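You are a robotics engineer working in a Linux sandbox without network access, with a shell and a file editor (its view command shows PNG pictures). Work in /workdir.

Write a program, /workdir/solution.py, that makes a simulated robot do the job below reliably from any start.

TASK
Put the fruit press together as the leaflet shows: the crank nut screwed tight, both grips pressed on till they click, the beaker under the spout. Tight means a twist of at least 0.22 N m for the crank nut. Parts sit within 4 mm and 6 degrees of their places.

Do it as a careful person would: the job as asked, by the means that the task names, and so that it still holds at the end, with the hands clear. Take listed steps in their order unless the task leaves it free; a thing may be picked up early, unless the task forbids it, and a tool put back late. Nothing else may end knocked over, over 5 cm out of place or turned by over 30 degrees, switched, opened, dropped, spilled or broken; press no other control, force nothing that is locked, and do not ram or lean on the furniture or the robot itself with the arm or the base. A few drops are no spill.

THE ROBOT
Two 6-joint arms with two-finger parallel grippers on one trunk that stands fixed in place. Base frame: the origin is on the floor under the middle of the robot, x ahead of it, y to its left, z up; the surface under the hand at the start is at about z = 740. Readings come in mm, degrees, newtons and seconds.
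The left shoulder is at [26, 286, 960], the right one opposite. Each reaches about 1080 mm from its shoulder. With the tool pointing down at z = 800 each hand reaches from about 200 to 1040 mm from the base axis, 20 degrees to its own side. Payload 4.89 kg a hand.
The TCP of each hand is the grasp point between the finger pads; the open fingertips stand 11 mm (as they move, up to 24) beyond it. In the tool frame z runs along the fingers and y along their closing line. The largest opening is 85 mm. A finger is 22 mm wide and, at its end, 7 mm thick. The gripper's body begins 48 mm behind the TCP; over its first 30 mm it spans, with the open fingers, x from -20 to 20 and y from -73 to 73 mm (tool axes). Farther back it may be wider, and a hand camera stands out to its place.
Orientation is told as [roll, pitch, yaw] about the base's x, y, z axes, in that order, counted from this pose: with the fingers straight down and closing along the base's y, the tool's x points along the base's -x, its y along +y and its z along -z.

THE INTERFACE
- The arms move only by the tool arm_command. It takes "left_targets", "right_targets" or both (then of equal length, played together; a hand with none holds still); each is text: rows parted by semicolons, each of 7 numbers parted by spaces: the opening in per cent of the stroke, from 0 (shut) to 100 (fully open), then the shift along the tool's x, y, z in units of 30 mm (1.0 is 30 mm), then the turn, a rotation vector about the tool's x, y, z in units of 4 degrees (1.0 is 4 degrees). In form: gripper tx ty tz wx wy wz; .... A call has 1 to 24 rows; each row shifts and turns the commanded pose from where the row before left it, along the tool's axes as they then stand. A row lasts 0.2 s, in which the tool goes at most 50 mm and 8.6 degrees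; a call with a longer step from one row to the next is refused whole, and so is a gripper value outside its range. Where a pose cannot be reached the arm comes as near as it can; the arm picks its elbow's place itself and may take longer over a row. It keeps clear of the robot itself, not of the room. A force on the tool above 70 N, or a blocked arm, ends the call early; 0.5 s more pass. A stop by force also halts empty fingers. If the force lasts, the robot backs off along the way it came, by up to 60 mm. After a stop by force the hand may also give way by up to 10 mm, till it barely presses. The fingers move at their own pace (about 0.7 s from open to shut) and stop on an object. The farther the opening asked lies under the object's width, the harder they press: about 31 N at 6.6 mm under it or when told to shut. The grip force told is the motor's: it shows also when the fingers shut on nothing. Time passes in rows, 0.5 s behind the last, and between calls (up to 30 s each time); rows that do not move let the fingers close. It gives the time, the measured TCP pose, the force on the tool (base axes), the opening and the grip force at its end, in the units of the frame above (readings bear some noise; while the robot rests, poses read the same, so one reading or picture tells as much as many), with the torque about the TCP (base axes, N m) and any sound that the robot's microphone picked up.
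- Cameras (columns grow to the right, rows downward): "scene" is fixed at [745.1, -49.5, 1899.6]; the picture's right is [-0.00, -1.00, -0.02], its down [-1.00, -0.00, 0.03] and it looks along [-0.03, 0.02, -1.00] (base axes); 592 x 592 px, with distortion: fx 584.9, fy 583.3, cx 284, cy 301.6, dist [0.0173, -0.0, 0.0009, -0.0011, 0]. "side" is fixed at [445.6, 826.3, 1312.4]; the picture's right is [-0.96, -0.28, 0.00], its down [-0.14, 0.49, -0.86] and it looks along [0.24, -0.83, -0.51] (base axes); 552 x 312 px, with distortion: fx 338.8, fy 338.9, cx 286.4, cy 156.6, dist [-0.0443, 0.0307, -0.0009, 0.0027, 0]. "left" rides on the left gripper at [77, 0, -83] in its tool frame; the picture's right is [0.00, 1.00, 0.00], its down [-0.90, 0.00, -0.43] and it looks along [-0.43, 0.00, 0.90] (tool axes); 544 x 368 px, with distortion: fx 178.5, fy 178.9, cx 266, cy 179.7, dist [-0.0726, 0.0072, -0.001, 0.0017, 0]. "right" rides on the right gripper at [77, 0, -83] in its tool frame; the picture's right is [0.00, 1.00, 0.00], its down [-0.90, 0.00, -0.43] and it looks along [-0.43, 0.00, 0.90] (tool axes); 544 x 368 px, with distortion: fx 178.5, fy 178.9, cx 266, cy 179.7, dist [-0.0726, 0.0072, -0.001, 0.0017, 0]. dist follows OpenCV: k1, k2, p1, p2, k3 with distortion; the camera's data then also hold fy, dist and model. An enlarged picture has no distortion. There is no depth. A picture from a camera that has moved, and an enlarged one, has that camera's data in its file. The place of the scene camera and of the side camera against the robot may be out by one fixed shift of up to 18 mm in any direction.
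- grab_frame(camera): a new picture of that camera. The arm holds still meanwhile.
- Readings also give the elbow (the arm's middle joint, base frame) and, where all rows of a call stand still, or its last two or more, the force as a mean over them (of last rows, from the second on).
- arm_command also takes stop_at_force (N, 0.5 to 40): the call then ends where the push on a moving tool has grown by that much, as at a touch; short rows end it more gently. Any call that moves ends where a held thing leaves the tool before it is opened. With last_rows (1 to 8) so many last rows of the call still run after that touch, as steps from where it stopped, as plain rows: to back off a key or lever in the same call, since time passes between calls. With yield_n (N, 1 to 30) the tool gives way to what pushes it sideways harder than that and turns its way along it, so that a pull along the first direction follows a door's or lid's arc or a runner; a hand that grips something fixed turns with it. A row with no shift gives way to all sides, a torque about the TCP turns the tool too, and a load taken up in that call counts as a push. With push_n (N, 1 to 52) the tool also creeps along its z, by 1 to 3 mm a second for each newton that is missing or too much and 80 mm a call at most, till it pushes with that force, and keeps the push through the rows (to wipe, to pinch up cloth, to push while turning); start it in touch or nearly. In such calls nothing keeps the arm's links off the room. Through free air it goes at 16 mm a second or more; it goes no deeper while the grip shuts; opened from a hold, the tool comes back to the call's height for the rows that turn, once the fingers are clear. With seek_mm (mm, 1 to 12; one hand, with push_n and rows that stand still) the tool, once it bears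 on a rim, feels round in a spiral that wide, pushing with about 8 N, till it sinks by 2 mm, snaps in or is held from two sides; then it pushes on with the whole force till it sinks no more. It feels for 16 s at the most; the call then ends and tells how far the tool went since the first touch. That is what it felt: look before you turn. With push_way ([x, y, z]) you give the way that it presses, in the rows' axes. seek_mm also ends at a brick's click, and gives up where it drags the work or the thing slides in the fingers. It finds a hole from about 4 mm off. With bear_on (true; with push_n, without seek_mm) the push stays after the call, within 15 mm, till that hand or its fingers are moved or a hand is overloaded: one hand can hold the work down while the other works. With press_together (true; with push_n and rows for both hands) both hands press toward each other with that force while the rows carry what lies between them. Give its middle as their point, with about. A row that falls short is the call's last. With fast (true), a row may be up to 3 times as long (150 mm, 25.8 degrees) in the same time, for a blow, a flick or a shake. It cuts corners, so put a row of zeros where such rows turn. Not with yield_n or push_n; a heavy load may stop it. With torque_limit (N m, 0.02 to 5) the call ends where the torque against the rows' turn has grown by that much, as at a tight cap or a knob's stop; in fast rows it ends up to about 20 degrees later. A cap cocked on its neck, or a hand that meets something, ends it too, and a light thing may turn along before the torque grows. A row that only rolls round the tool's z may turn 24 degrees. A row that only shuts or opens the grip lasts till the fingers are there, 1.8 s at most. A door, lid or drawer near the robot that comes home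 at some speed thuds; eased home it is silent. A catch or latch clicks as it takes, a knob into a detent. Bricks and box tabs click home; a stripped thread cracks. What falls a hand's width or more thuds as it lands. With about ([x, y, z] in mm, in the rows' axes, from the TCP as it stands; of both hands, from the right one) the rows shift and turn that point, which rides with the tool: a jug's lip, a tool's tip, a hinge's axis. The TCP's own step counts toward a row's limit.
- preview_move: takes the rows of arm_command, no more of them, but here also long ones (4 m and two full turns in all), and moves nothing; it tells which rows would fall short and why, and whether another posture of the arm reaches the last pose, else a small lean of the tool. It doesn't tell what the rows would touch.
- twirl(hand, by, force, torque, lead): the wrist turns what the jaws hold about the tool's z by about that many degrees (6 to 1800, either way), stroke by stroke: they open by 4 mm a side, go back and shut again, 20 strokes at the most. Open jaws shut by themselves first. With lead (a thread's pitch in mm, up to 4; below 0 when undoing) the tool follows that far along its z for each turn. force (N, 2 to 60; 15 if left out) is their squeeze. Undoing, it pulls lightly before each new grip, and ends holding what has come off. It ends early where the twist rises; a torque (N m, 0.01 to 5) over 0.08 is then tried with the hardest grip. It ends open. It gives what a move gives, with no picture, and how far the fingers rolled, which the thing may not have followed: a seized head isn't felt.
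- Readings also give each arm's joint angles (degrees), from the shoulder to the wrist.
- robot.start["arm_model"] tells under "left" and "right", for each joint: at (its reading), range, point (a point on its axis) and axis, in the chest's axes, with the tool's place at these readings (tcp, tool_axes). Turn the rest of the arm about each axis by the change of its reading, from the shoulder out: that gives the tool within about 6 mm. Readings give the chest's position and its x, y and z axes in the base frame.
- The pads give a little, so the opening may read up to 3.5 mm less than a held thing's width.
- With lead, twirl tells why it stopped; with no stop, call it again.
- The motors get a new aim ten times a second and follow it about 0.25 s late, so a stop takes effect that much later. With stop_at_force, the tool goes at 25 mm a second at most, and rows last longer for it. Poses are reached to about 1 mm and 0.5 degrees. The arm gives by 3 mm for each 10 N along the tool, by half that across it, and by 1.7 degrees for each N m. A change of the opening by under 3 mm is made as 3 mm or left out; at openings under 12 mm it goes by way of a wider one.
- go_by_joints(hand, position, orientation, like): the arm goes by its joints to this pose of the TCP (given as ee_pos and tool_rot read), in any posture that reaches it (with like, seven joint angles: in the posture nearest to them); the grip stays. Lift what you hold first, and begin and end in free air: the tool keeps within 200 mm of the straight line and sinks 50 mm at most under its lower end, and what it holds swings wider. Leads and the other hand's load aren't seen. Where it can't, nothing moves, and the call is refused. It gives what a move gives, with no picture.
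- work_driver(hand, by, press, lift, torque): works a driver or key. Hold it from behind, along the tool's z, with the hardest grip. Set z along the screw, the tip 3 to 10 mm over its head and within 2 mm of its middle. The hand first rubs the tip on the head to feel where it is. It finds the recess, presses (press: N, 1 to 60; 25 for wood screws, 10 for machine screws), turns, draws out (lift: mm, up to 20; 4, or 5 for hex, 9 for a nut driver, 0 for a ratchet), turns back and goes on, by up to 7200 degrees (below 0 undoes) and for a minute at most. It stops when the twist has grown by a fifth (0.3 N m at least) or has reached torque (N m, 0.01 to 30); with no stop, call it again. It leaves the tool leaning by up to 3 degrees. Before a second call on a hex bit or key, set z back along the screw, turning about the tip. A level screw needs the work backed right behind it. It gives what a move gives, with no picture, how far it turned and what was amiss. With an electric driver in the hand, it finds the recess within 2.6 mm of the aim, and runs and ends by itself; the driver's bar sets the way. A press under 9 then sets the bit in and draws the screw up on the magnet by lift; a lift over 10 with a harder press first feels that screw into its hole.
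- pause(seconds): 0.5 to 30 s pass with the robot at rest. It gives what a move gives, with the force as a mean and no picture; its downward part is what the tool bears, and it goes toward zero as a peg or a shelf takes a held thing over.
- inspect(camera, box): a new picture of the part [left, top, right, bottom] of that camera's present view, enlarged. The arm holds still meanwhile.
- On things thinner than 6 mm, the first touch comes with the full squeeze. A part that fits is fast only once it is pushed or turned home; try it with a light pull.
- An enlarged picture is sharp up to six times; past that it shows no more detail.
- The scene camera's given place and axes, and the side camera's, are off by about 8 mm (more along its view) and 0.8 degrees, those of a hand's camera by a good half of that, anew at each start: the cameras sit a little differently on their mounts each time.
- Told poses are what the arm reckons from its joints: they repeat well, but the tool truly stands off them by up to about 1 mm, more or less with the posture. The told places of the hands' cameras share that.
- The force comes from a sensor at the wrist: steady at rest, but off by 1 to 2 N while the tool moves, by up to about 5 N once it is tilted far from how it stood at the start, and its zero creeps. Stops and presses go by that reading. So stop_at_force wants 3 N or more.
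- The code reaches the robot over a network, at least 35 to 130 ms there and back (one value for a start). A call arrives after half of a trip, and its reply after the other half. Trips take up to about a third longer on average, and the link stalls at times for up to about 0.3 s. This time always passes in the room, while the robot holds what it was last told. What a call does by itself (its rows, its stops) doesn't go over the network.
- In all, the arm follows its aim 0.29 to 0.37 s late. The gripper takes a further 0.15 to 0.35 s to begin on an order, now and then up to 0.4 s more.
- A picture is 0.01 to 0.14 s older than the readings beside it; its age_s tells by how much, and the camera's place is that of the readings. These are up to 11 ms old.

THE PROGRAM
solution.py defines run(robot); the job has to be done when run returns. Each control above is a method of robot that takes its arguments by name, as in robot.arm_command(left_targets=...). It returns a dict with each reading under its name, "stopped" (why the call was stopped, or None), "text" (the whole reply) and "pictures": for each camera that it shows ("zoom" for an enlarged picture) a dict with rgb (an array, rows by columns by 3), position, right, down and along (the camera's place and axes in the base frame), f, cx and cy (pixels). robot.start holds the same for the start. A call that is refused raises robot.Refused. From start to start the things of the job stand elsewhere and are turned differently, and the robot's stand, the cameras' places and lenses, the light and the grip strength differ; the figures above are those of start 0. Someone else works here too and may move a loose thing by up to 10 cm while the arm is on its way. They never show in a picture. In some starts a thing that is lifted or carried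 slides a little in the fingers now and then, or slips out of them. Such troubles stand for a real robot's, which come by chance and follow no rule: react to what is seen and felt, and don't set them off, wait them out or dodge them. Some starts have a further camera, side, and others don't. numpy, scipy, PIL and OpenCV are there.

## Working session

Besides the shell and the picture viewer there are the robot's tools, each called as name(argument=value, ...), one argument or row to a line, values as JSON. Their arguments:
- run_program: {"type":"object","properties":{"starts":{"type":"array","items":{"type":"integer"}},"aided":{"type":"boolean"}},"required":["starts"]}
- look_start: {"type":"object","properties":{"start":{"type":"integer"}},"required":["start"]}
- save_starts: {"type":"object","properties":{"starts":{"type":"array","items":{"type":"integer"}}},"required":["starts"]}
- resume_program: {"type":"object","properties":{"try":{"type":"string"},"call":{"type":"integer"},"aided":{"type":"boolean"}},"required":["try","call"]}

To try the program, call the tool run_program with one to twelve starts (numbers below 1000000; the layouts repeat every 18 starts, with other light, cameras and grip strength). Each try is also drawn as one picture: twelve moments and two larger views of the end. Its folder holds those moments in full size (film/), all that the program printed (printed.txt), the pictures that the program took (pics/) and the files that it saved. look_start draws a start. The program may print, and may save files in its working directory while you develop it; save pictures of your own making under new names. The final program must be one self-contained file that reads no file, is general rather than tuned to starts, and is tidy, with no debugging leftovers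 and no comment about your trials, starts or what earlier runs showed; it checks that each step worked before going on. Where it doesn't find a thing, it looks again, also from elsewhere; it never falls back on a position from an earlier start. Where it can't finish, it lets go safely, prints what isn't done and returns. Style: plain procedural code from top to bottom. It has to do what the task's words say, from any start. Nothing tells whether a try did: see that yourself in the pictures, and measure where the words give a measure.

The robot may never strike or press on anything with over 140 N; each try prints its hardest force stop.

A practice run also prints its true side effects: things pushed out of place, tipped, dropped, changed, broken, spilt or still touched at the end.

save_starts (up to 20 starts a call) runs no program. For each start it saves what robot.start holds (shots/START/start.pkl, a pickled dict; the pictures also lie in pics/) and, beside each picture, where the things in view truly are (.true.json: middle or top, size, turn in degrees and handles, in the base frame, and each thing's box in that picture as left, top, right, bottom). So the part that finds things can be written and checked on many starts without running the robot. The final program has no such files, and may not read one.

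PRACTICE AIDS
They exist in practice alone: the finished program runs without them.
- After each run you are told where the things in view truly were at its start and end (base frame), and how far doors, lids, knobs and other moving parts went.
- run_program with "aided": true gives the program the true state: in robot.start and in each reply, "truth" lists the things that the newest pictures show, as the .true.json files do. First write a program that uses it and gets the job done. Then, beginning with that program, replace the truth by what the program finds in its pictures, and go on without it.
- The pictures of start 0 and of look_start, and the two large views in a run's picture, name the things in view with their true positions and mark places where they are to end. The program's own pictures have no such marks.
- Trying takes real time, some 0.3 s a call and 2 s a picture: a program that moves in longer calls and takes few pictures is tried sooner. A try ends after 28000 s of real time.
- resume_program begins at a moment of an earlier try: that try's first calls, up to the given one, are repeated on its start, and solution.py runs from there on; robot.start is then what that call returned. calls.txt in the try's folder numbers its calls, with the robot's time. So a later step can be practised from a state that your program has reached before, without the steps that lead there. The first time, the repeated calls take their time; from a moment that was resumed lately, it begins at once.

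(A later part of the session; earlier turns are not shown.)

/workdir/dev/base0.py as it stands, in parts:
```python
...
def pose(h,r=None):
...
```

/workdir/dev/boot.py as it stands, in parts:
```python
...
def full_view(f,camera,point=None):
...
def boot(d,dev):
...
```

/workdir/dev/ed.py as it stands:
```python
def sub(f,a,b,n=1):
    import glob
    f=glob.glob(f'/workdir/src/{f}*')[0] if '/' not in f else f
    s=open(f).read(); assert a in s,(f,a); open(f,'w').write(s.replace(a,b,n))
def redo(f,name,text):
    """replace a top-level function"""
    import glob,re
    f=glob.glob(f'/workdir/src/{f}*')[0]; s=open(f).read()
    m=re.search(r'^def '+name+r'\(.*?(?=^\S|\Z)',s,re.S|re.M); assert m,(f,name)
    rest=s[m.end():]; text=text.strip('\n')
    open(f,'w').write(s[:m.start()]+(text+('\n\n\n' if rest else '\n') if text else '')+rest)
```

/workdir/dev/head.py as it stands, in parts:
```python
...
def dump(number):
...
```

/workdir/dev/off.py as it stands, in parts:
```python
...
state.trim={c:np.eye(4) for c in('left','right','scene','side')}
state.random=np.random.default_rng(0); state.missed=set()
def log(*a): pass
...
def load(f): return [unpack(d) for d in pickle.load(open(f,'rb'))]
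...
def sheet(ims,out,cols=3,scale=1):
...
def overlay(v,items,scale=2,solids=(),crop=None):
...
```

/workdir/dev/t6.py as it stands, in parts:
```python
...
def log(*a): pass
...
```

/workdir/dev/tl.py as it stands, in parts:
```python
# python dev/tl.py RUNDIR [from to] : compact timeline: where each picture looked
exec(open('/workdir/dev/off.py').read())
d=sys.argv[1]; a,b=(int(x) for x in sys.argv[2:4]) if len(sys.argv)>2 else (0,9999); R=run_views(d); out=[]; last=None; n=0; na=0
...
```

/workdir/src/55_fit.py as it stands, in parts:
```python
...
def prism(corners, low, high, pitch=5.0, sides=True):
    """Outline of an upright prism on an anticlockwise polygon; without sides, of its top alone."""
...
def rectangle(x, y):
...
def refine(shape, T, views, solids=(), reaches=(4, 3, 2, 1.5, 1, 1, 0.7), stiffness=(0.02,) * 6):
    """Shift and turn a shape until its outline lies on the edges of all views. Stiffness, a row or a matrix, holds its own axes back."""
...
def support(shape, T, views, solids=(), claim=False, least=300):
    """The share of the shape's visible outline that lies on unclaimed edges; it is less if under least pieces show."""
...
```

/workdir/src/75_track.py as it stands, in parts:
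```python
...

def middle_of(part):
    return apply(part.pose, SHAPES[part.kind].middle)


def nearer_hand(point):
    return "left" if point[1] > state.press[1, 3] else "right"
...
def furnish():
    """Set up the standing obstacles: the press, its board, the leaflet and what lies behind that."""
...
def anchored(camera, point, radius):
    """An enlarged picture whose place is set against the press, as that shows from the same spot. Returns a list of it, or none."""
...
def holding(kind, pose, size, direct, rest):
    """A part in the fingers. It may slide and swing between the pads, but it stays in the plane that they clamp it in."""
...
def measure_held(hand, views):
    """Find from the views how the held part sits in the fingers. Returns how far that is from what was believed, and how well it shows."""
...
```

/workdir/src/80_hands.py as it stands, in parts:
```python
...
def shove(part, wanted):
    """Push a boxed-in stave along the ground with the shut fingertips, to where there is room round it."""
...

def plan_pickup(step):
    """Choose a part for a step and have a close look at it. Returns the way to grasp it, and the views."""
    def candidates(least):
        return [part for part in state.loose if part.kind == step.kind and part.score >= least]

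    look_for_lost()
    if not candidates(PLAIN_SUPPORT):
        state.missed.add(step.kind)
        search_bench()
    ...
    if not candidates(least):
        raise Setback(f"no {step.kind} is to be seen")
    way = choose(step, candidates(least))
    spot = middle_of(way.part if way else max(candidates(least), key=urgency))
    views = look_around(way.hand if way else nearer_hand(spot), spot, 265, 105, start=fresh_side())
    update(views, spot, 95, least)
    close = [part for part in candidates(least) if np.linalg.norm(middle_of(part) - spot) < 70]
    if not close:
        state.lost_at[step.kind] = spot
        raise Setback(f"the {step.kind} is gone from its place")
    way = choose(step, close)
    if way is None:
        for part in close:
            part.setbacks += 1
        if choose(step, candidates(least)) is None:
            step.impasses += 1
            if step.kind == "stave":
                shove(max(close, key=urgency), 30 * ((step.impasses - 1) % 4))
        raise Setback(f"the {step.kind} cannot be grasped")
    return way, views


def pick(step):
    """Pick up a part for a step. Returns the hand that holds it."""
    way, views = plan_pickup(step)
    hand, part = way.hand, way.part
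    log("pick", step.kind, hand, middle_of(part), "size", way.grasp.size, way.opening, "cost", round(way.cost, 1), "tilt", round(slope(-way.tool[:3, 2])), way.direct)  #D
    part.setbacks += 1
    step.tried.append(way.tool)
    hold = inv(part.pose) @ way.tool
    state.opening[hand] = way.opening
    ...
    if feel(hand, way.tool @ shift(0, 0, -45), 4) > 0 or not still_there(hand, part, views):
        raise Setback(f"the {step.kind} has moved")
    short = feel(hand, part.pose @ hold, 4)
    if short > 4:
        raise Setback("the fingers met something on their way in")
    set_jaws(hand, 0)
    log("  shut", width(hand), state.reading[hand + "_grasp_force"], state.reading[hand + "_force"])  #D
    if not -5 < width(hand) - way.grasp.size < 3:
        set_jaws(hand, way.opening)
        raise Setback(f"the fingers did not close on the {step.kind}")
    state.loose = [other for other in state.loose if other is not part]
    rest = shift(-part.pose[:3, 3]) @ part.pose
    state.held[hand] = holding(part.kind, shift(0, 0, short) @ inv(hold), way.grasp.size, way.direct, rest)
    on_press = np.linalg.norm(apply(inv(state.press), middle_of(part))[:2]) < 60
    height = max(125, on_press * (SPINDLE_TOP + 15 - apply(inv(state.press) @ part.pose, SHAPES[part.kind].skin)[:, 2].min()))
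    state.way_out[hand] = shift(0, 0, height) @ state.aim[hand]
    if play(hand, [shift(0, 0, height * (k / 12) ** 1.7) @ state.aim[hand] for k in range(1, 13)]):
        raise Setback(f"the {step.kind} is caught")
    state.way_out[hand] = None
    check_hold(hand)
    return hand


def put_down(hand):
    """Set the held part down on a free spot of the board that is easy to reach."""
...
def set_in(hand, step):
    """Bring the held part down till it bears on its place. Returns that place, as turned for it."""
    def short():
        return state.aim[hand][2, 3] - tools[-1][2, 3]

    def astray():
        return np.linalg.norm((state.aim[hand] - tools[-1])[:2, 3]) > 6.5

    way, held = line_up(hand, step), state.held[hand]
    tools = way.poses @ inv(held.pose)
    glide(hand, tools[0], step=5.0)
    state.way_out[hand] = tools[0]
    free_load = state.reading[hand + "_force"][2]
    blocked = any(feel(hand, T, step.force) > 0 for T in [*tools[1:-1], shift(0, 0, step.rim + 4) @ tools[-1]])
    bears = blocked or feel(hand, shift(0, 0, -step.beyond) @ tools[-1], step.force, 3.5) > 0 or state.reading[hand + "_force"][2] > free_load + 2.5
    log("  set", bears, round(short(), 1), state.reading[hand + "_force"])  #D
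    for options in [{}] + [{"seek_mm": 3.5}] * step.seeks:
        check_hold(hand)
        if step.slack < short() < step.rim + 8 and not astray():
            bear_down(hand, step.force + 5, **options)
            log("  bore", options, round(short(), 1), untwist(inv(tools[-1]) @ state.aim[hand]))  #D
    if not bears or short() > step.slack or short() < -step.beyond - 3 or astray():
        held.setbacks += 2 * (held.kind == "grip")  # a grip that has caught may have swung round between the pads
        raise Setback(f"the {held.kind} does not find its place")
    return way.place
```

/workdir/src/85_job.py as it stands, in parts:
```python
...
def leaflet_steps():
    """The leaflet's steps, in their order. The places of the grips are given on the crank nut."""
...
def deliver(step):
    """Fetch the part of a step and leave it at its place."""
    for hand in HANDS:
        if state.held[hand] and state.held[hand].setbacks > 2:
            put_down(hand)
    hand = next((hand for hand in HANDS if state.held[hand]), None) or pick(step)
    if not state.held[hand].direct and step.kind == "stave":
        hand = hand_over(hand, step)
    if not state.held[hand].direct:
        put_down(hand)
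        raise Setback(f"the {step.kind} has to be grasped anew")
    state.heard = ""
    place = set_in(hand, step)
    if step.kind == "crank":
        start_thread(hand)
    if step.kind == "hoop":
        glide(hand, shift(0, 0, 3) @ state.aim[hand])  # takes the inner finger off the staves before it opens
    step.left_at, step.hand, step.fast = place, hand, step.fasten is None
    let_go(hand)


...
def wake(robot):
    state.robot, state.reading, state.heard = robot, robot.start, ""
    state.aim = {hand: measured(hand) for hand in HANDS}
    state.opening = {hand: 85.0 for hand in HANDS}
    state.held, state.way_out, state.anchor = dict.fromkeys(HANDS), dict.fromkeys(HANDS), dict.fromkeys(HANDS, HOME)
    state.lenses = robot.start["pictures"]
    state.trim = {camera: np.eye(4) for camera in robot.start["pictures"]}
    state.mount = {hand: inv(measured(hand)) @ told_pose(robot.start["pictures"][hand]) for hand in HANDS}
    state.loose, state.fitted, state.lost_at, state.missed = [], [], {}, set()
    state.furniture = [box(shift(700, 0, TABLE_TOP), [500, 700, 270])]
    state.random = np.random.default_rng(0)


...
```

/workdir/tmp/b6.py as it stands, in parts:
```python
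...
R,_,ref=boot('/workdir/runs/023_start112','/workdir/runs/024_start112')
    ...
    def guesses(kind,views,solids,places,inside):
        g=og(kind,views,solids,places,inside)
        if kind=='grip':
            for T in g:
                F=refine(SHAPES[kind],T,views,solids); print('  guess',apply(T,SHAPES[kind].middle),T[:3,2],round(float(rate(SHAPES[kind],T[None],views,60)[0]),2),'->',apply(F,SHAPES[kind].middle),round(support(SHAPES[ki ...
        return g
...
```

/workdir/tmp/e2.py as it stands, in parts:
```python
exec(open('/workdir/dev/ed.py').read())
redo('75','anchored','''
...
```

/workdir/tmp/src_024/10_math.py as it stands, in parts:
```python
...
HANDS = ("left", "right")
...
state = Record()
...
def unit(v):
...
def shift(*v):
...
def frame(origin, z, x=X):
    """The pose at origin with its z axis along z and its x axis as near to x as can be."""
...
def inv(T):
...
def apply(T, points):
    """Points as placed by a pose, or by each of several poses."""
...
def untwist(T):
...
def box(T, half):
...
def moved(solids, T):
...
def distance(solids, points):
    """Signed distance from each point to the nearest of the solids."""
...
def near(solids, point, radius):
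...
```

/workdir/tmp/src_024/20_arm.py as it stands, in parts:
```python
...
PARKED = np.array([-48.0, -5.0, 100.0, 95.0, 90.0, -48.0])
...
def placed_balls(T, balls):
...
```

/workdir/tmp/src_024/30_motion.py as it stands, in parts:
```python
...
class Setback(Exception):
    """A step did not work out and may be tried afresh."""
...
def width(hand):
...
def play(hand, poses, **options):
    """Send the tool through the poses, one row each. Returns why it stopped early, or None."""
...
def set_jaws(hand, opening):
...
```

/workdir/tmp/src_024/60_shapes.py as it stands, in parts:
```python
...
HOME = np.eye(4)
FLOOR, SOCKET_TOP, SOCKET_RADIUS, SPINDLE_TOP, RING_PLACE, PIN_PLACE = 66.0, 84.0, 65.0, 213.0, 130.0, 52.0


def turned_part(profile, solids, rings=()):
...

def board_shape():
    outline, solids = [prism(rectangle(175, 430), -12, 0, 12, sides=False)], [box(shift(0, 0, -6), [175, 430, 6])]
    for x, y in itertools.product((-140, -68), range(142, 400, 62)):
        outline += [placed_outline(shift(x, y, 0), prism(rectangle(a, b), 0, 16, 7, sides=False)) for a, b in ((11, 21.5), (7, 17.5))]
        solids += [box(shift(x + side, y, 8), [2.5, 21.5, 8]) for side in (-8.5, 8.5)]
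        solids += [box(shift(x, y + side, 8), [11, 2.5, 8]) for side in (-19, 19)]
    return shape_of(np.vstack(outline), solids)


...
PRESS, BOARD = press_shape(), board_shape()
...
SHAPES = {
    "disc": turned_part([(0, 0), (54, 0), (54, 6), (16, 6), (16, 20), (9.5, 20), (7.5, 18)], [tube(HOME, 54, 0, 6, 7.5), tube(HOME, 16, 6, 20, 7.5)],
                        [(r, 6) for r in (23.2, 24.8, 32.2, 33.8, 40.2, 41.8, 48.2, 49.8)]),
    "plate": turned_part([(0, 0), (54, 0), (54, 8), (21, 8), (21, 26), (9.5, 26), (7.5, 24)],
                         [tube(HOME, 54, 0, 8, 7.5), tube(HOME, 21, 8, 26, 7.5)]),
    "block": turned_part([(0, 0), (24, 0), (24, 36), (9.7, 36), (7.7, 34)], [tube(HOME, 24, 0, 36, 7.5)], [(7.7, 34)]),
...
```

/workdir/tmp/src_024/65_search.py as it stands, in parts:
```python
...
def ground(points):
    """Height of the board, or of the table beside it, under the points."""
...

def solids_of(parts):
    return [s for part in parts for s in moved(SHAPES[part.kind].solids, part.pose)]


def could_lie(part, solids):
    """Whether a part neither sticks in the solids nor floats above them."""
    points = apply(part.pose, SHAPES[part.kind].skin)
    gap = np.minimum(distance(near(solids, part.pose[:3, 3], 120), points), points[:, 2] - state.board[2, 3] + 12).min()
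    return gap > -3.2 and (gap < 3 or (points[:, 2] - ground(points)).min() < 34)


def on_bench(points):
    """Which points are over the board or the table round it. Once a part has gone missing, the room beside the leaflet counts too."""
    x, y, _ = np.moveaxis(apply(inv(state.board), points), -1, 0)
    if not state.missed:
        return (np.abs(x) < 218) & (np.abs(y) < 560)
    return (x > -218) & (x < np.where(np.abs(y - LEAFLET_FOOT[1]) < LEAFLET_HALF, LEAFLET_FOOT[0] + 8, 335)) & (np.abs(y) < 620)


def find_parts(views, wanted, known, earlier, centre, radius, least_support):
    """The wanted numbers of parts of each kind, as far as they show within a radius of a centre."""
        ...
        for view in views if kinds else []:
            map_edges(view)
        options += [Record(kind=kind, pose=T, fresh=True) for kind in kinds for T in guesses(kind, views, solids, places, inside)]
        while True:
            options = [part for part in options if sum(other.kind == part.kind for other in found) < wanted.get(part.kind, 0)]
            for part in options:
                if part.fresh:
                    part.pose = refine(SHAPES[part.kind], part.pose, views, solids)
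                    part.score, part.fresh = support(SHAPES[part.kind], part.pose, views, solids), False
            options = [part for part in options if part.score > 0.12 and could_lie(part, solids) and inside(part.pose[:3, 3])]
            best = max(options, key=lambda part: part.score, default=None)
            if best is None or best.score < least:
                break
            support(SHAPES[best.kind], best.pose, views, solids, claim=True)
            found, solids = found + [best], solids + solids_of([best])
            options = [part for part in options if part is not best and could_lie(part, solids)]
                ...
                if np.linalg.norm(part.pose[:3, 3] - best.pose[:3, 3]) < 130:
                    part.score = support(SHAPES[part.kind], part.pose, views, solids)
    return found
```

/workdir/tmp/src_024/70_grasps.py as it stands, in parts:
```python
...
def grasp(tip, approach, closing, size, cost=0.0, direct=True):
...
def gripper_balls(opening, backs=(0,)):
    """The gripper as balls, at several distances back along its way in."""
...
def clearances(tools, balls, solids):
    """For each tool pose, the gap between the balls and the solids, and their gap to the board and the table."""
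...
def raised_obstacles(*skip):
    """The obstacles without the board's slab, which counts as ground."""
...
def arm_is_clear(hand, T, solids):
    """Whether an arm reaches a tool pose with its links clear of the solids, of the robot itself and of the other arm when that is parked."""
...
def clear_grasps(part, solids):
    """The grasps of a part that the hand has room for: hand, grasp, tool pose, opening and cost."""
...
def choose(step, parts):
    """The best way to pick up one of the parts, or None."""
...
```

```bash
cd /workdir; export OMP_NUM_THREADS=1; cat > tmp/b7.py <<'E'
__name__='x'
exec(open('/workdir/tmp/b6.py').read())
sh=SHAPES['grip']; V=[full_view(R[c],'right') for c in (1237,1241,1243,1245,1247)]+[full_view(R[1255],'scene')]
T0=frame(np.array([519.,-265.5,760.]),np.array([.98,.09,.1]),Z)
F=refine(sh,T0,V); print(apply(F,sh.middle),F[:3,2],support(sh,F,V),(apply(F,sh.skin)[:,2]).min(), distance(moved(BOARD.solids,state.board),apply(F,sh.skin)).min())
B=refine(BOARD,state.board,V[:5],stiffness=(1,1,1,1e7,1e7,1e7)); print('board by right',untwist(inv(state.board)@B),state.board[:3,3])
ims=[overlay(v,[(sh,F),(BOARD,state.board)],4,crop=(apply(F,sh.middle),40)) for v in V]
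sheet(ims,'/workdir/tmp/a.png',3,1.2)
E
python tmp/b7.py; grep -h "update" runs/024_start112/log.txt | head -1 | cut -c1-900; grep -h "pick grip" -B3 runs/024_start112/log.txt | cut -c1-250
```

```text
[ 537.44 -264.11  760.32] [0.98 0.11 0.15] 0.6756917219869183 747.5958698122218 -2.8162970830619543
board by right [-0.09 -0.42  1.99 -0.   -0.    0.  ] [700.84 130.79 752.04]
107#78 update [700.7 130.4 752. ] 700 40 0 gr79 ho71 pl68 bl67 gr66 wa66 bl63 di62 cr50 be49 st68 st66 st65 st65 st61 st61 st66 st56 st55 st55
1456#694   sight crank [34. 62.] [  0.8   0.9   2.   -0.5  -0.8 146.4]
1456#694 STEP 17 cpu 177
1464#700 update [ 639.8 -224.2  763.9] 95 3 1 gr71
1464#700 pick grip right [ 639.5 -224.2  764.3] size 23 37 cost 3.7 tilt 34 True
--
1544#748   sight grip [66. 66.] [-0.5 -1.4  0.1  0.  -0.1 -0.3]
1544#748 STEP 18 cpu 184
1552#754 update [ 537.  -264.7  760.2] 95 3 1 gr78
1552#754 pick grip right [ 536.4 -264.8  763.1] size 23 37 cost 3.4 tilt 37 True
```

View /workdir/tmp/a.png

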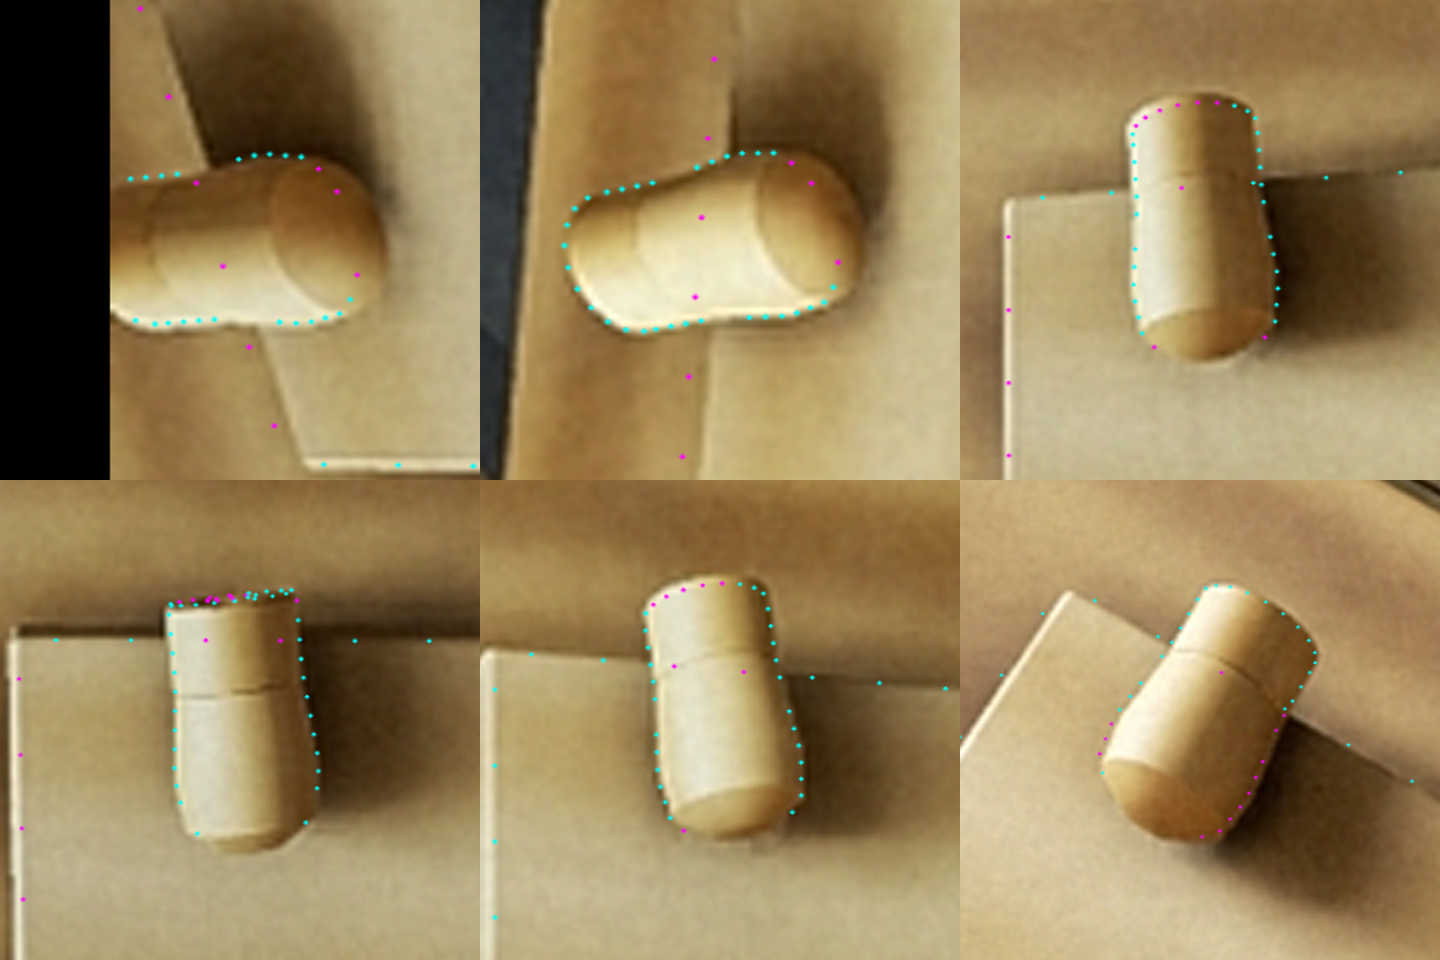

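```bash
cd /workdir; export OMP_NUM_THREADS=1; cat > tmp/e3.py <<'E'
exec(open('/workdir/dev/ed.py').read())
sub('60','''def board_shape():
    outline, solids = [prism(rectangle(175, 430), -12, 0, 12, sides=False)], [box(shift(0, 0, -6), [175, 430, 6])]
    for x, y in itertools.product((-140, -68), range(142, 400, 62)):''','''def board_shape():
    outline, solids = [prism(rectangle(175, 430), -12, 0, 12, sides=False)], [box(shift(0, 0, -6), [175, 430, 6])]
    for x, y in RACK:''')
sub('60','''130.0, 52.0
''','''130.0, 52.0
RACK = list(itertools.product((-140, -68), range(142, 400, 62)))
''')
redo('65','could_lie','''
def could_lie(part, solids):
    """Whether a part neither sticks in the solids nor floats above them. One that shows very well is given more leeway."""
    points = apply(part.pose, SHAPES[part.kind].skin)
    if part.kind != "stave":
        solids = solids + [box(state.board @ shift(x, y, 8), [11, 21.5, 8]) for x, y in RACK]
    gap = np.minimum(distance(near(solids, part.pose[:3, 3], 120), points), points[:, 2] - state.board[2, 3] + 12).min()
    return gap > -3.2 - 15 * max(part.score - 0.55, 0) and (gap < 3 or (points[:, 2] - ground(points)).min() < 34)


def credit(part, views, solids):
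    """How well a part shows; it counts for less where the like of it was sought in vain before."""
    vain = sum(kind == part.kind and np.linalg.norm(spot - middle_of(part)) < 12 for kind, spot in state.sought_in_vain)
    return support(SHAPES[part.kind], part.pose, views, solids) - 0.07 * min(vain, 2)
''')
sub('65','''part.score, part.fresh = support(SHAPES[part.kind], part.pose, views, solids), False''','''part.score, part.fresh = credit(part, views, solids), False''')
sub('65','''                    part.score = support(SHAPES[part.kind], part.pose, views, solids)''','''                    part.score = credit(part, views, solids)''')
sub('75','''def middle_of(part):
    return apply(part.pose, SHAPES[part.kind].middle)


''','')
sub('65','''def solids_of(parts):''','''def middle_of(part):
    return apply(part.pose, SHAPES[part.kind].middle)


def solids_of(parts):''')
sub('80','''        state.lost_at[step.kind] = spot
''','''        state.lost_at[step.kind] = spot
        state.sought_in_vain.append((step.kind, spot))
''')
sub('80','''        set_jaws(hand, way.opening)
        raise Setback(f"the fingers did not close''','''        state.sought_in_vain += [(step.kind, middle_of(part))] * int(width(hand) < 3)
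        set_jaws(hand, way.opening)
        raise Setback(f"the fingers did not close''')
sub('85','''state.loose, state.fitted, state.lost_at, state.missed = [], [], {}, set()''','''state.loose, state.fitted, state.lost_at, state.missed, state.sought_in_vain = [], [], {}, set(), []''')
sub('/workdir/dev/off.py','state.missed=set()','state.missed=set(); state.sought_in_vain=[]; state.anchor=dict.fromkeys(HANDS,HOME)')
E
python tmp/e3.py; sed -i 's/could_lie(Record(kind=kind,pose=F),solids)/could_lie(Record(kind=kind,pose=F,score=support(SHAPES[kind],F,views,solids)),solids)/' tmp/b6.py; python tmp/b6.py; python dev/tl.py runs/023_start115 640 800
```

```text
  guess [ 538.43 -264.14  761.3 ] [0.98 0.09 0.15] 0.41 -> [ 537.22 -263.84  759.47] 0.69 True
  guess [ 534.9  -263.96  760.93] [-0.99 -0.14 -0.06] 0.25 -> [ 534.7  -264.29  760.33] 0.37 False
  guess [ 917.28 -479.58  747.78] [ 0.99 -0.01  0.16] 0.22 -> [ 918.13 -481.1   743.73] 0.39 False
  guess [565.12 330.58 766.01] [-0.01  1.    0.08] 0.22 -> [565.06 330.62 764.76] 0.43 False
  guess [ 985.6  -388.94  748.67] [-0.    0.99  0.12] 0.22 -> [ 986.54 -389.77  745.54] 0.38 False
  guess [ 988.28 -351.59  746.77] [-0.01  0.99  0.11] 0.22 -> [ 988.97 -350.87  745.33] 0.35 False
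  guess [565.52 391.64 764.36] [0.   0.99 0.11] 0.2 -> [565.1  392.27 764.18] 0.34 False
[('grip', array([ 537.22, -263.84,  759.47]), np.float64(0.69)), ('beaker', array([821.63, 321.62, 773.12]), np.float64(0.46))] 11.842466354370117
(array([ 534.98, -264.73,  763.14]), array([0.1, 0.1, 0.2])) (371, 544, 3)
640:(783,141)x1 641:(805,74)x1 643:(1001,355)x3 649:(997,582)x3 655:(829,194)x1 <3> 659:(816,203)x2 663:(831,471)x2 667:(808,506)x1 669:(612,471)x2 673:(601,500)x1 675:(607,197)x3 <2> 682:(986,-195)x3 688:(982,-418)x3 694:(808,-55)x3 700:(808,-326)x3 706:(612,-350)x3 712:(602,-60)x3 718:Sx12 731:(856,166)x3 <2> 738:(838,164)x1 <6> 745:(909,154)x4 753:(880,148)x24
```

```bash
cd /workdir; export OMP_NUM_THREADS=1; python dev/pv.py runs/023_start115 731 765 4 0.8
```

```text
(no output)
```

View /workdir/tmp/a.png

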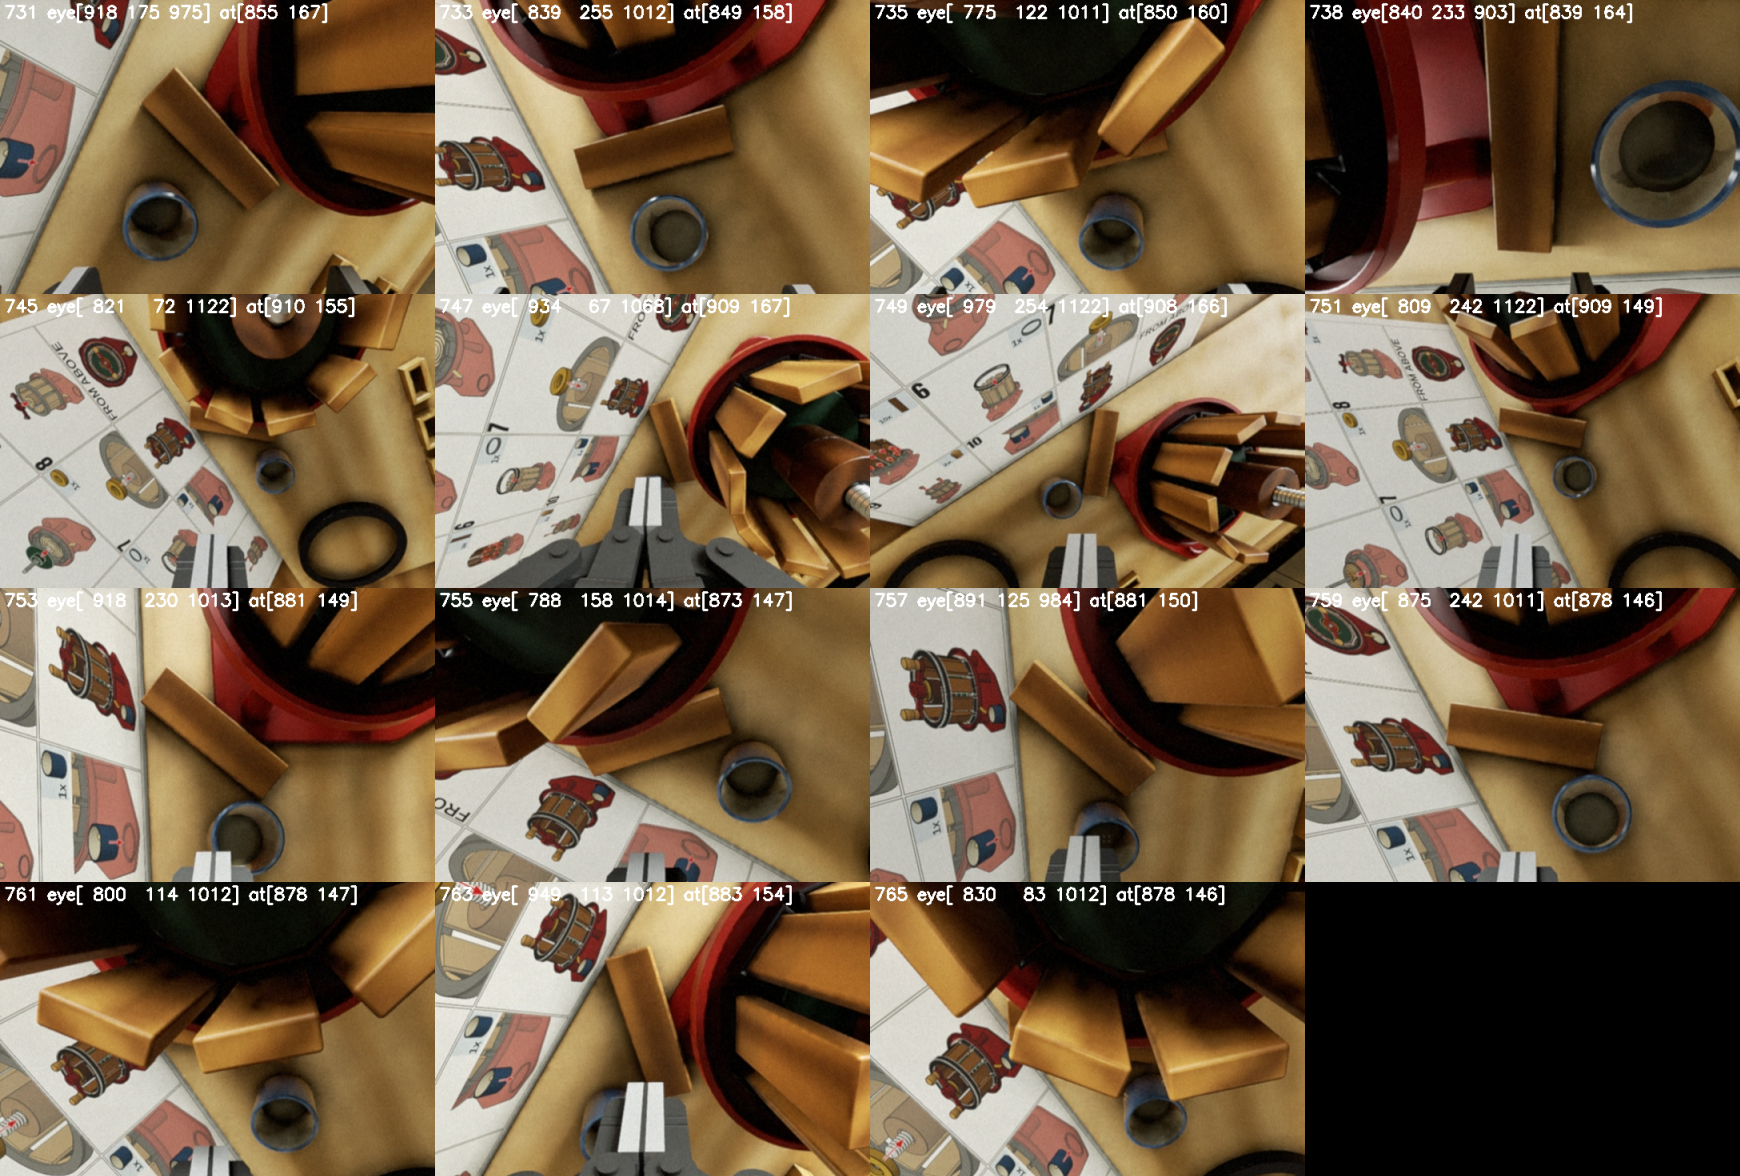

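```bash
cd /workdir; export OMP_NUM_THREADS=1; cat > tmp/e4.py <<'E'
exec(open('/workdir/dev/ed.py').read())
sub('80','''def pick(step):''','''def lifting(hand):
    """Tool poses that lift the part just grasped: off the spindle, out from under the tray, or in from the table's edge, as needed."""
    held, start, solids = state.held[hand], state.aim[hand], raised_obstacles()
    skin = apply(start @ held.pose, SHAPES[held.kind].skin)
    outward = (skin.mean(0) - state.press[:3, 3]) * [1, 1, 0]
    height = max(125, (np.linalg.norm(outward) < 60) * (state.press[2, 3] + SPINDLE_TOP + 15 - skin[:, 2].min()))
    rises = height * (np.arange(1, 13) / 12) ** 1.7

    def path(drift, low, high):
        return [shift(drift * np.clip((rise - low) / (high - low), 0, 1) + rise * Z) @ start for rise in rises]

    def squeeze(poses):
        balls = np.vstack([gripper_balls(held.size), placed_balls(held.pose, np.c_[SHAPES[held.kind].skin, np.zeros(len(skin))])])
        return np.sum(6 - np.minimum(clearances(np.array(poses[2:]), balls, solids)[0], 6))

    paths = [path(max(-80 - apply(inv(state.board), skin)[:, 0].min(), 0) * state.board[:3, 0], 25, height), path(0 * Z, 0, 1)]
    if 85 < np.linalg.norm(outward) < 150:
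        paths += [path(length * unit(outward), 8, 35) for length in (12, 25, 40)]
    clear = [poses for poses in paths if all(arm_is_clear(hand, T, solids) for T in poses[5::3])] + [paths[1]]
    return clear[np.argmin([squeeze(poses) + 0.3 * rank for rank, poses in enumerate(clear)])]


def pick(step):''')
s=open('/workdir/src/80_hands.py').read()
a=s.index('    on_press = np.linalg'); b=s.index('        raise Setback(f"the {step.kind} is caught")')
s=s[:a]+'''    poses = lifting(hand)
    log("  lift", poses[-1][:3, 3] - state.aim[hand][:3, 3])  #D
    state.way_out[hand] = poses[-1]
    if play(hand, poses):
'''+s[b:]
open('/workdir/src/80_hands.py','w').write(s)
sub('80','''    for options in [{}] + [{"seek_mm": 3.5}] * step.seeks:
''','''    caught = short() > step.slack
    for options in [{}] + [{"seek_mm": 3.5}] * step.seeks:
''')
sub('80','''        raise Setback(f"the {held.kind} does not find its place")
''','''        raise Setback(f"the {held.kind} does not find its place")
    if caught and held.kind == "stave":
        middle = (state.aim[hand] @ held.pose)[:3, 3]
        if measure_held(hand, [view for camera in HANDS for view in anchored(camera, middle, 80)])[0] > 8:
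            raise Setback("the stave has swung round instead of going in")
''')
E
python tmp/e4.py; cat dev/t6.py; sed -n 1,200p src/20_arm.py | grep -n "def " ; grep -n "def near" -A8 src/10_math.py
```

```text
# offline planner on layouts moved to other bench positions: args like 3:450:30[:seed]
exec(open('/workdir/dev/off.py').read())
class Stop(Exception): pass
def travel(hand,*T): raise Stop
def log(*a): pass
for arg in sys.argv[1:]:
    i,*pos=map(int,arg.split(':')); scene(i); out=[]; t=time.time()
    if pos:
        D=shift(pos[0]-state.press[0,3],pos[1]-state.press[1,3],0)
        state.press,state.board=D@state.press,D@state.board
        for p in state.loose: p.pose=D@p.pose
        furnish()
    for st in leaflet_steps():
        if st.kind=='grip': st.place=inv(state.press)@[p for p in state.fitted if p.kind=='crank'][0].pose@turn(Z,20*i)@st.place
        c=[p for p in state.loose if p.kind==st.kind]; w=choose(st,c)
        if w is None:
            p=max(c,key=urgency); out.append(st.kind[:2]+'!'+str(middle_of(p).round().astype(int).tolist()).replace(' ','')+str(len(c)))
            st.impasses+=1
            if st.kind=='stave':
                for k in range(5):
                    plans=shove_plans(p,30*(k%4))
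                    try: shove(p,30*(k%4)); out.append('NOSHOVE'); break
                    except Stop: p.pose=plans[0].pose; w=choose(st,[p])
                    if w: break
            if w is None: st.impasses=10; w=choose(st,c); out.append('DEAR')
        if w: p=w.part; out.append(f"{st.kind[:2].replace('st','')}{w.hand[0]}{'' if w.direct else '+'}{'c' if st.kind=='stave' and w.grasp.size==32 else ''}{w.cost+5*urgency(p):.0f}")
        else: out.append('FAIL')
        state.loose=[q for q in state.loose if q is not p]; state.fitted.append(Record(kind=st.kind,pose=state.press@st.place))
    print(arg,f'{time.time()-t:.0f}s',*out,flush=True)
14:def arm_points(hand, q):
32:def joints_for(hand, T):
52:def finger_tip(opening):
57:def balls_along(a, b, radius, count):
61:def finger_balls(opening):
71:def hand_balls(opening):
82:def placed_balls(T, balls):
86:def link_balls(hand, q):
93:def body_balls(hand, q, opening):
98:def gap_between(a, b):
102:def gap_to(solids, balls):
114:def near(solids, point, radius):
115-    return [s for s in solids if np.linalg.norm(s.pose[:3, 3] - point) < radius + s.reach]
116-
```

```bash
cd /workdir; export OMP_NUM_THREADS=1; cat > tmp/e5.py <<'E'
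exec(open('/workdir/dev/ed.py').read())
sub('80','return np.sum(6 - np.minimum(clearances(np.array(poses[2:]), balls, solids)[0], 6))','return np.exp(-clearances(np.array(poses[2:]), balls, solids)[0] / 3).sum()')
sub('80','squeeze(poses) + 0.3 * rank','squeeze(poses) + 0.05 * rank')
sub('/workdir/dev/t6.py',"        if w: p=w.part; out.append(","""        if w:
            state.loose=[q for q in state.loose if q is not w.part]; state.aim={w.hand:w.tool}; state.held[w.hand]=holding(st.kind,inv(w.tool)@w.part.pose,w.grasp.size,True,HOME)
            d=lifting(w.hand)[-1][:2,3]-w.tool[:2,3]; state.held[w.hand]=None
            if np.abs(d).max()>1: out.append(f"^{d[0]:.0f},{d[1]:.0f}")
        if w: p=w.part; out.append(""")
E
python tmp/e5.py; python dev/t6.py 3 4 7 | cut -c1-400
cat > tmp/b8.py <<'E'
exec(open('/workdir/dev/boot.py').read())
R,_,ref=boot('/workdir/runs/023_start115','/workdir/runs/024_start115')
state.trim,state.press,state.board=pickle.load(open('/workdir/tmp/boot023_115.pkl','rb'))
steps=leaflet_steps(); state.fitted=[Record(kind=s.kind,pose=state.press@s.place) for s in steps[:13]]
state.opening={h:85. for h in HANDS}; furnish(); state.held=dict.fromkeys(HANDS)
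state.reading={h+'_joint angles':np.insert(PARKED,2,0) for h in HANDS}|{h+'_opening':40 for h in HANDS}
for cs in ((731,733,735),(753,757,759,763)):
    views=[full_view(R[c],'left') for c in cs]
    state.loose=find_parts(views,{'stave':1,'beaker':1},state.fitted,[],np.array([860,160,760.]),120,.4)
    for p in state.loose: p.setbacks=0; print(p.kind,middle_of(p),p.pose[:3,2],p.pose[:3,1],round(p.score,2))
    p=[p for p in state.loose if p.kind=='stave'][0]; st=steps[13]; st.impasses=3
    w=choose(st,[p]); pickle.dump(state.loose,open(f'/workdir/tmp/l115_{cs[0]}.pkl','wb'))
    print(len(clear_grasps(p,raised_obstacles(p))))
    if w:
        print(w.hand,w.cost,w.tool[:3,3],w.tool[:3,2]); state.loose=[q for q in state.loose if q is not p]; state.aim={w.hand:w.tool}; state.held[w.hand]=holding('stave',inv(w.tool)@p.pose,w.grasp.size,True,HOME)
        print('lift',lifting(w.hand)[-1][:3,3]-w.tool[:3,3]); state.held[w.hand]=None
E
python tmp/b8.py
```

```text
3 43s dir4 plr4 blr5 blr2 l2 ^38,0 l2 ^7,0 l2 ^132,0 l+9 l+8 l+8 ^127,0 l+11 l+19 ^70,0 l+20 ^108,0 l+8 hol2 ^27,0 war4 ^87,0 crr2 ^111,0 grr4 ^4,0 grr4 bel3
4 40s dir4 plr4 ^73,0 blr5 blr5 ^72,0 l4 ^78,0 l3 l2 l2 ^94,0 l+8 ^141,0 l+8 ^137,0 l+8 l+9 l+8 ^117,0 l+10 hol2 war5 crl4 ^104,0 grr4 grr4 bel3
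7 51s dir4 plr4 blr5 blr5 ^40,0 l2 ^47,0 l2 l2 ^22,0 l2 l+8 ^34,0 r+9 ^104,0 r+9 l+9 l+12 ^111,0 l+c20 hol2 war5 ^56,0 crl9 ^98,0 grr4 grr4 bel3
beaker [862.35 232.16 773.68] [ 0.01 -0.01  1.  ] [-0.05  1.    0.01] 0.5
stave [846.71 170.31 760.04] [ 0.96 -0.27 -0.01] [-0.09 -0.29 -0.95] 0.67
4
stave [874.99 156.27 759.87] [-0.76  0.65 -0.01] [0.19 0.23 0.95] 0.66
40
left 16.880520066997928 [833.62 201.74 783.16] [ 0.34 -0.6  -0.73]
lift [  8.4    8.57 125.  ]
```

```bash
cd /workdir; cat dev/build.py; cat dev/head.py; sed -n '/^ *72[6-9] /p;/^ *73[0-9] /p;/^ *74[0-9] /p;/^ *75[0-3] /p' runs/023_start115/calls.txt | tr '\n' ';'
```

```text
import glob,sys,re
args=dict(a.split('=') for a in sys.argv[1:] if '=' in a)
final='final' in sys.argv
out=''
for f in sorted(glob.glob('/workdir/src/*.py')):
    s=open(f).read()
    if final: s=''.join(l for l in s.splitlines(True) if not l.rstrip().endswith('#D'))
    if final: s=s.replace('#F ','')
    out+=('\n\n' if out else '')+s.strip('\n')+'\n'
    if f.endswith('10_math.py') and not final: out+=open('/workdir/dev/head.py').read()+f"SKIP=[{args.get('skip','')}]\nSTOP={args.get('stop',99)}\nRESUME={args.get('resume','')!r}\n"
if not final: out+='''
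_run = run
def run(robot):
    try: _run(robot)
    except Exception:
        import traceback; log("CRASH", traceback.format_exc()); print("CRASH")
    log("END cpu", round(time.process_time()))
'''
compile(out,'s','exec'); open('/workdir/solution.py','w').write(out); print(len(out.splitlines()),'lines')

import pickle, time, os, glob
np.set_printoptions(precision=1, suppress=True, linewidth=200)
def log(*a):
    t = state.reading["time"] if hasattr(state, "reading") else 0
    with open("log.txt", "a") as f: print(f"{t:.0f}#{getattr(state,'calls',0)}", *a, file=f)
def brief(parts): return " ".join(f"{p.kind[:2]}{100*p.score:.0f}" for p in parts)
def show(name, views, items, solids=()):
    ims = []
    for v in views:
        im = v.rgb.copy(); study(v); m = masked(v, *np.indices(im.shape[:2])); im[m] = im[m] * 0.8 + [0, 0, 40]
        for sh, T in items:
            o = visible(sh, T, v, solids)
            if not len(o): continue
            for p, e in zip(project(v, apply(T, o[:, :3])), misfits(v, T, o, 2.5)[1]):
                cv2.circle(im, tuple(np.rint(p * 16).astype(int)), 20, (0, 255, 255) if abs(e) < 1.5 else (255, 0, 255), -1, cv2.LINE_AA, 4)
        ims.append(cv2.resize(im, (544, 368)))
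    if ims: cv2.imwrite(f"v{state.calls:04d}_{name}.jpg", np.hstack(ims)[:, :, ::-1])
def dump(number):
    state.number = number
    log("STEP", number, "cpu", round(time.process_time()))
    pickle.dump({k: v for k, v in vars(state).items() if k not in ("robot", "reading", "trouble")} | {"time": state.reading["time"]}, open(f"state{number:02d}.pkl", "wb"))
def resumed(robot, left):
    if not RESUME: return False
    for f in sorted(glob.glob(RESUME)):
        d = pickle.load(open(f, "rb"))
        if abs(d["time"] - robot.start["time"]) < 3 and all(np.linalg.norm(d["aim"][h][:3, 3] - robot.start[h + "_ee_pos"]) < 3 for h in HANDS):
            vars(state).update(d); state.robot, state.reading = robot, robot.start; log("resumed", f); del left[:state.number]; return True
    raise SystemExit("no state")
def skipped(number):
    return SKIP and 4 <= number <= 14 and any(abs(state.press[0, 3] - x) < 10 for x in SKIP)
WATCH = {}
def watch(reply):
    t = reply.get("truth")
    if not t or not hasattr(state, "press"): return
    t = t if isinstance(t, list) else t.get("things", [])
    c, out = state.press[:2, 3], []
    for x in t:
        v = np.array(x["centre"][:2]) - c
        if np.linalg.norm(v) > 75 or not 800 < x["centre"][2] < 945 or "block" in x["name"]: continue
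        if "stave" in x["name"] and x["centre"][2] > 880: continue
        key = "st%d" % (round((heading(v) - heading(state.press[:3, 0])) / 36) % 10) if "stave" in x["name"] else x["name"].split()[-1]
        now = np.array([*x["centre"], min(x["tilt"], 180 - x["tilt"])])
        if key not in WATCH or np.linalg.norm(now - WATCH[key]) > 1.9:
            WATCH[key] = now
            out.append(f"{key}:{np.linalg.norm(v):.1f}/z{now[2]:.0f}/t{now[3]:.0f}")
    if out: log("   TRUTH", *out)
726 1310.5 s inspect;727 1310.6 s inspect;728 1310.7 s inspect;729 1310.7 s inspect;730 1326.2 s arm_command;731 1326.2 s inspect;732 1329.8 s arm_command;733 1329.9 s inspect;734 1332.7 s arm_command;735 1332.7 s inspect;736 1337.7 s arm_command;737 1340.6 s arm_command;738 1340.7 s inspect;739 1343.3 s arm_command;740 1344.7 s arm_command;741 1347.8 s arm_command;742 1348.7 s arm_command;743 1349.6 s arm_command;744 1352.7 s arm_command;745 1352.7 s inspect;746 1355.2 s arm_command;747 1355.2 s inspect;748 1357.2 s arm_command;749 1357.2 s inspect;750 1360.5 s arm_command;751 1360.5 s inspect;752 1366.5 s arm_command;753 1366.5 s inspect;
```

```bash
cd /workdir; export OMP_NUM_THREADS=1; cat > tmp/e6.py <<'E'
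exec(open('/workdir/dev/ed.py').read())
sub('80','''def plan_pickup(step):''','''def make_room(part):
    """Move the nearest loose part of another kind to a free spot, if it crowds this one."""
    skin = apply(part.pose, SHAPES[part.kind].skin)
    others = [(distance(solids_of([other]), skin).min(), other) for other in state.loose if other.kind != part.kind]
    gap, neighbour = min(others, key=lambda entry: entry[0], default=(np.inf, None))
    log("make room", part.kind, gap, neighbour and neighbour.kind)  #D
    if gap < 45:
        neighbour.setbacks = -3
        put_down(pick(next(step for step in leaflet_steps() if step.kind == neighbour.kind)))


def plan_pickup(step):''')
sub('80','''            if step.kind == "stave":
                shove(''','''            if step.impasses % 3 == 0:
                make_room(max(close, key=urgency))
            elif step.kind == "stave":
                shove(''')
sub('85','''        if state.held[hand] and state.held[hand].setbacks > 2:''','''        if state.held[hand] and (state.held[hand].setbacks > 2 or state.held[hand].kind != step.kind):''')
sub('/workdir/dev/head.py','''and all(np.linalg.norm(d["aim"][h][:3, 3] - robot.start[h + "_ee_pos"]) < 3 for h in HANDS):''','''and ("aim" not in d or all(np.linalg.norm(d["aim"][h][:3, 3] - robot.start[h + "_ee_pos"]) < 3 for h in HANDS)):''')
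E
python tmp/e6.py; cat > tmp/b9.py <<'E'
exec(open('/workdir/dev/off.py').read())
d=pickle.load(open('/workdir/runs/024_start115/state13.pkl','rb'))
d['trim'],d['press'],d['board']=pickle.load(open('/workdir/tmp/boot023_115.pkl','rb'))
print([(p.kind,middle_of(p).round()) for p in d['loose']])
st=[p for p in pickle.load(open('/workdir/tmp/l115_753.pkl','rb')) if p.kind=='stave']
d['loose']=[p for p in d['loose'] if p.kind!='stave']+st
for k in ('aim','opening','lenses','mount'): 
    if k in('aim','opening'): d.pop(k)
d['time']=1366.5; d['calls']=0; d['sought_in_vain']=[]; d['anchor']=dict.fromkeys(HANDS,HOME)
import os; os.makedirs('/workdir/tmp/craft',exist_ok=True); pickle.dump(d,open('/workdir/tmp/craft/state13.pkl','wb')); print(d.keys())
E
python tmp/b9.py; python dev/build.py stop=15 'resume=/workdir/tmp/craft/state13.pkl'
```

```text
[('hoop', array([825., 410., 761.])), ('grip', array([ 591., -271.,  763.])), ('grip', array([ 798., -320.,  763.])), ('crank', array([ 630., -145.,  766.])), ('washer', array([ 704., -274.,  757.])), ('stave', array([576., 362., 758.])), ('beaker', array([862., 232., 774.]))]
dict_keys(['heard', 'held', 'way_out', 'lenses', 'trim', 'mount', 'loose', 'fitted', 'lost_at', 'missed', 'furniture', 'random', 'calls', 'press', 'board', 'number', 'time', 'sought_in_vain', 'anchor'])
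2257 lines
```

resume_program(
  try="023_start115",
  call=753,
  aided=true,
)

```text
start 115: the program ran to its end; ended at 1367 s after 0 calls; force stops 0; side effects: none; picture: runs/025_start115/film.png
truly, at the start (base frame, mm): drain disc middle [854.0, -141.0, 762.0], turned 96.0 degrees; pressing plate middle [897.0, -298.0, 765.0], turned 157.0 degrees; packing block middle [725.0, -110.0, 770.0], turned -90.0 degrees; packing block middle [716.0, -208.0, 770.0], turned 178.0 degrees; thrust washer middle [703.0, -274.0, 757.0], turned -62.0 degrees; oak stave middle [632.0, 446.0, 807.0], turned -104.0 degrees; oak stave middle [721.0, 360.0, 757.0], turned -169.0 degrees; oak stave middle [853.0, 298.0, 757.0], turned -113.0 degrees; oak stave middle [608.0, 61.0, 757.0], turned 32.0 degrees; oak stave middle [659.0, 273.0, 807.0], turned -115.0 degrees; oak stave middle [576.0, 363.0, 757.0], turned -178.0 degrees; oak stave middle [761.0, 252.0, 757.0], turned -177.0 degrees; oak stave middle [720.0, 251.0, 807.0], turned 63.0 degrees; oak stave middle [638.0, 335.0, 807.0], turned 78.0 degrees; oak stave middle [687.0, -55.0, 757.0], turned 131.0 degrees; iron hoop middle [825.0, 410.0, 761.0], turned -90.0 degrees
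truly, at the end (base frame, mm): drain disc middle [801.0, 80.0, 828.0], turned 104.0 degrees; pressing plate middle [799.0, 80.0, 851.0], turned -137.0 degrees; packing block middle [800.0, 80.0, 918.0], turned -35.0 degrees; packing block middle [800.0, 80.0, 882.0], turned -120.0 degrees; thrust washer middle [703.0, -274.0, 757.0], turned -62.0 degrees; oak stave middle [853.0, 118.0, 873.0], turned 126.0 degrees; oak stave middle [747.0, 42.0, 873.0], turned -54.0 degrees; oak stave middle [820.0, 142.0, 873.0], turned 162.0 degrees; oak stave middle [780.0, 141.0, 873.0], turned -162.0 degrees; oak stave middle [820.0, 19.0, 873.0], turned -162.0 degrees; oak stave middle [747.0, 118.0, 873.0], turned 54.0 degrees; oak stave middle [876.0, 156.0, 761.0], turned 49.0 degrees; oak stave middle [852.0, 41.0, 873.0], turned 54.0 degrees; oak stave middle [865.0, 79.0, 873.0], turned -90.0 degrees; oak stave middle [779.0, 19.0, 873.0], turned -18.0 degrees; iron hoop middle [825.0, 410.0, 761.0], turned -90.0 degrees
CRASH
```

```bash
cd /workdir; cat runs/025_start115/log.txt | cut -c1-200
```

```text
1366#0 CRASH Traceback (most recent call last):
  File "solution.py", line 2254, in run
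    try: _run(robot)
         ~~~~^^^^^^^
  File "solution.py", line 2232, in run
    wake(robot)
    ~~~~^^^^^^^
  File "solution.py", line 2225, in wake
    state.mount = {hand: inv(measured(hand)) @ told_pose(robot.start["pictures"][hand]) for hand in HANDS}
                                                         ~~~~~~~~~~~~~~~~~~~~~~~^^^^^^
KeyError: 'left'

1366#0 END cpu 2
```

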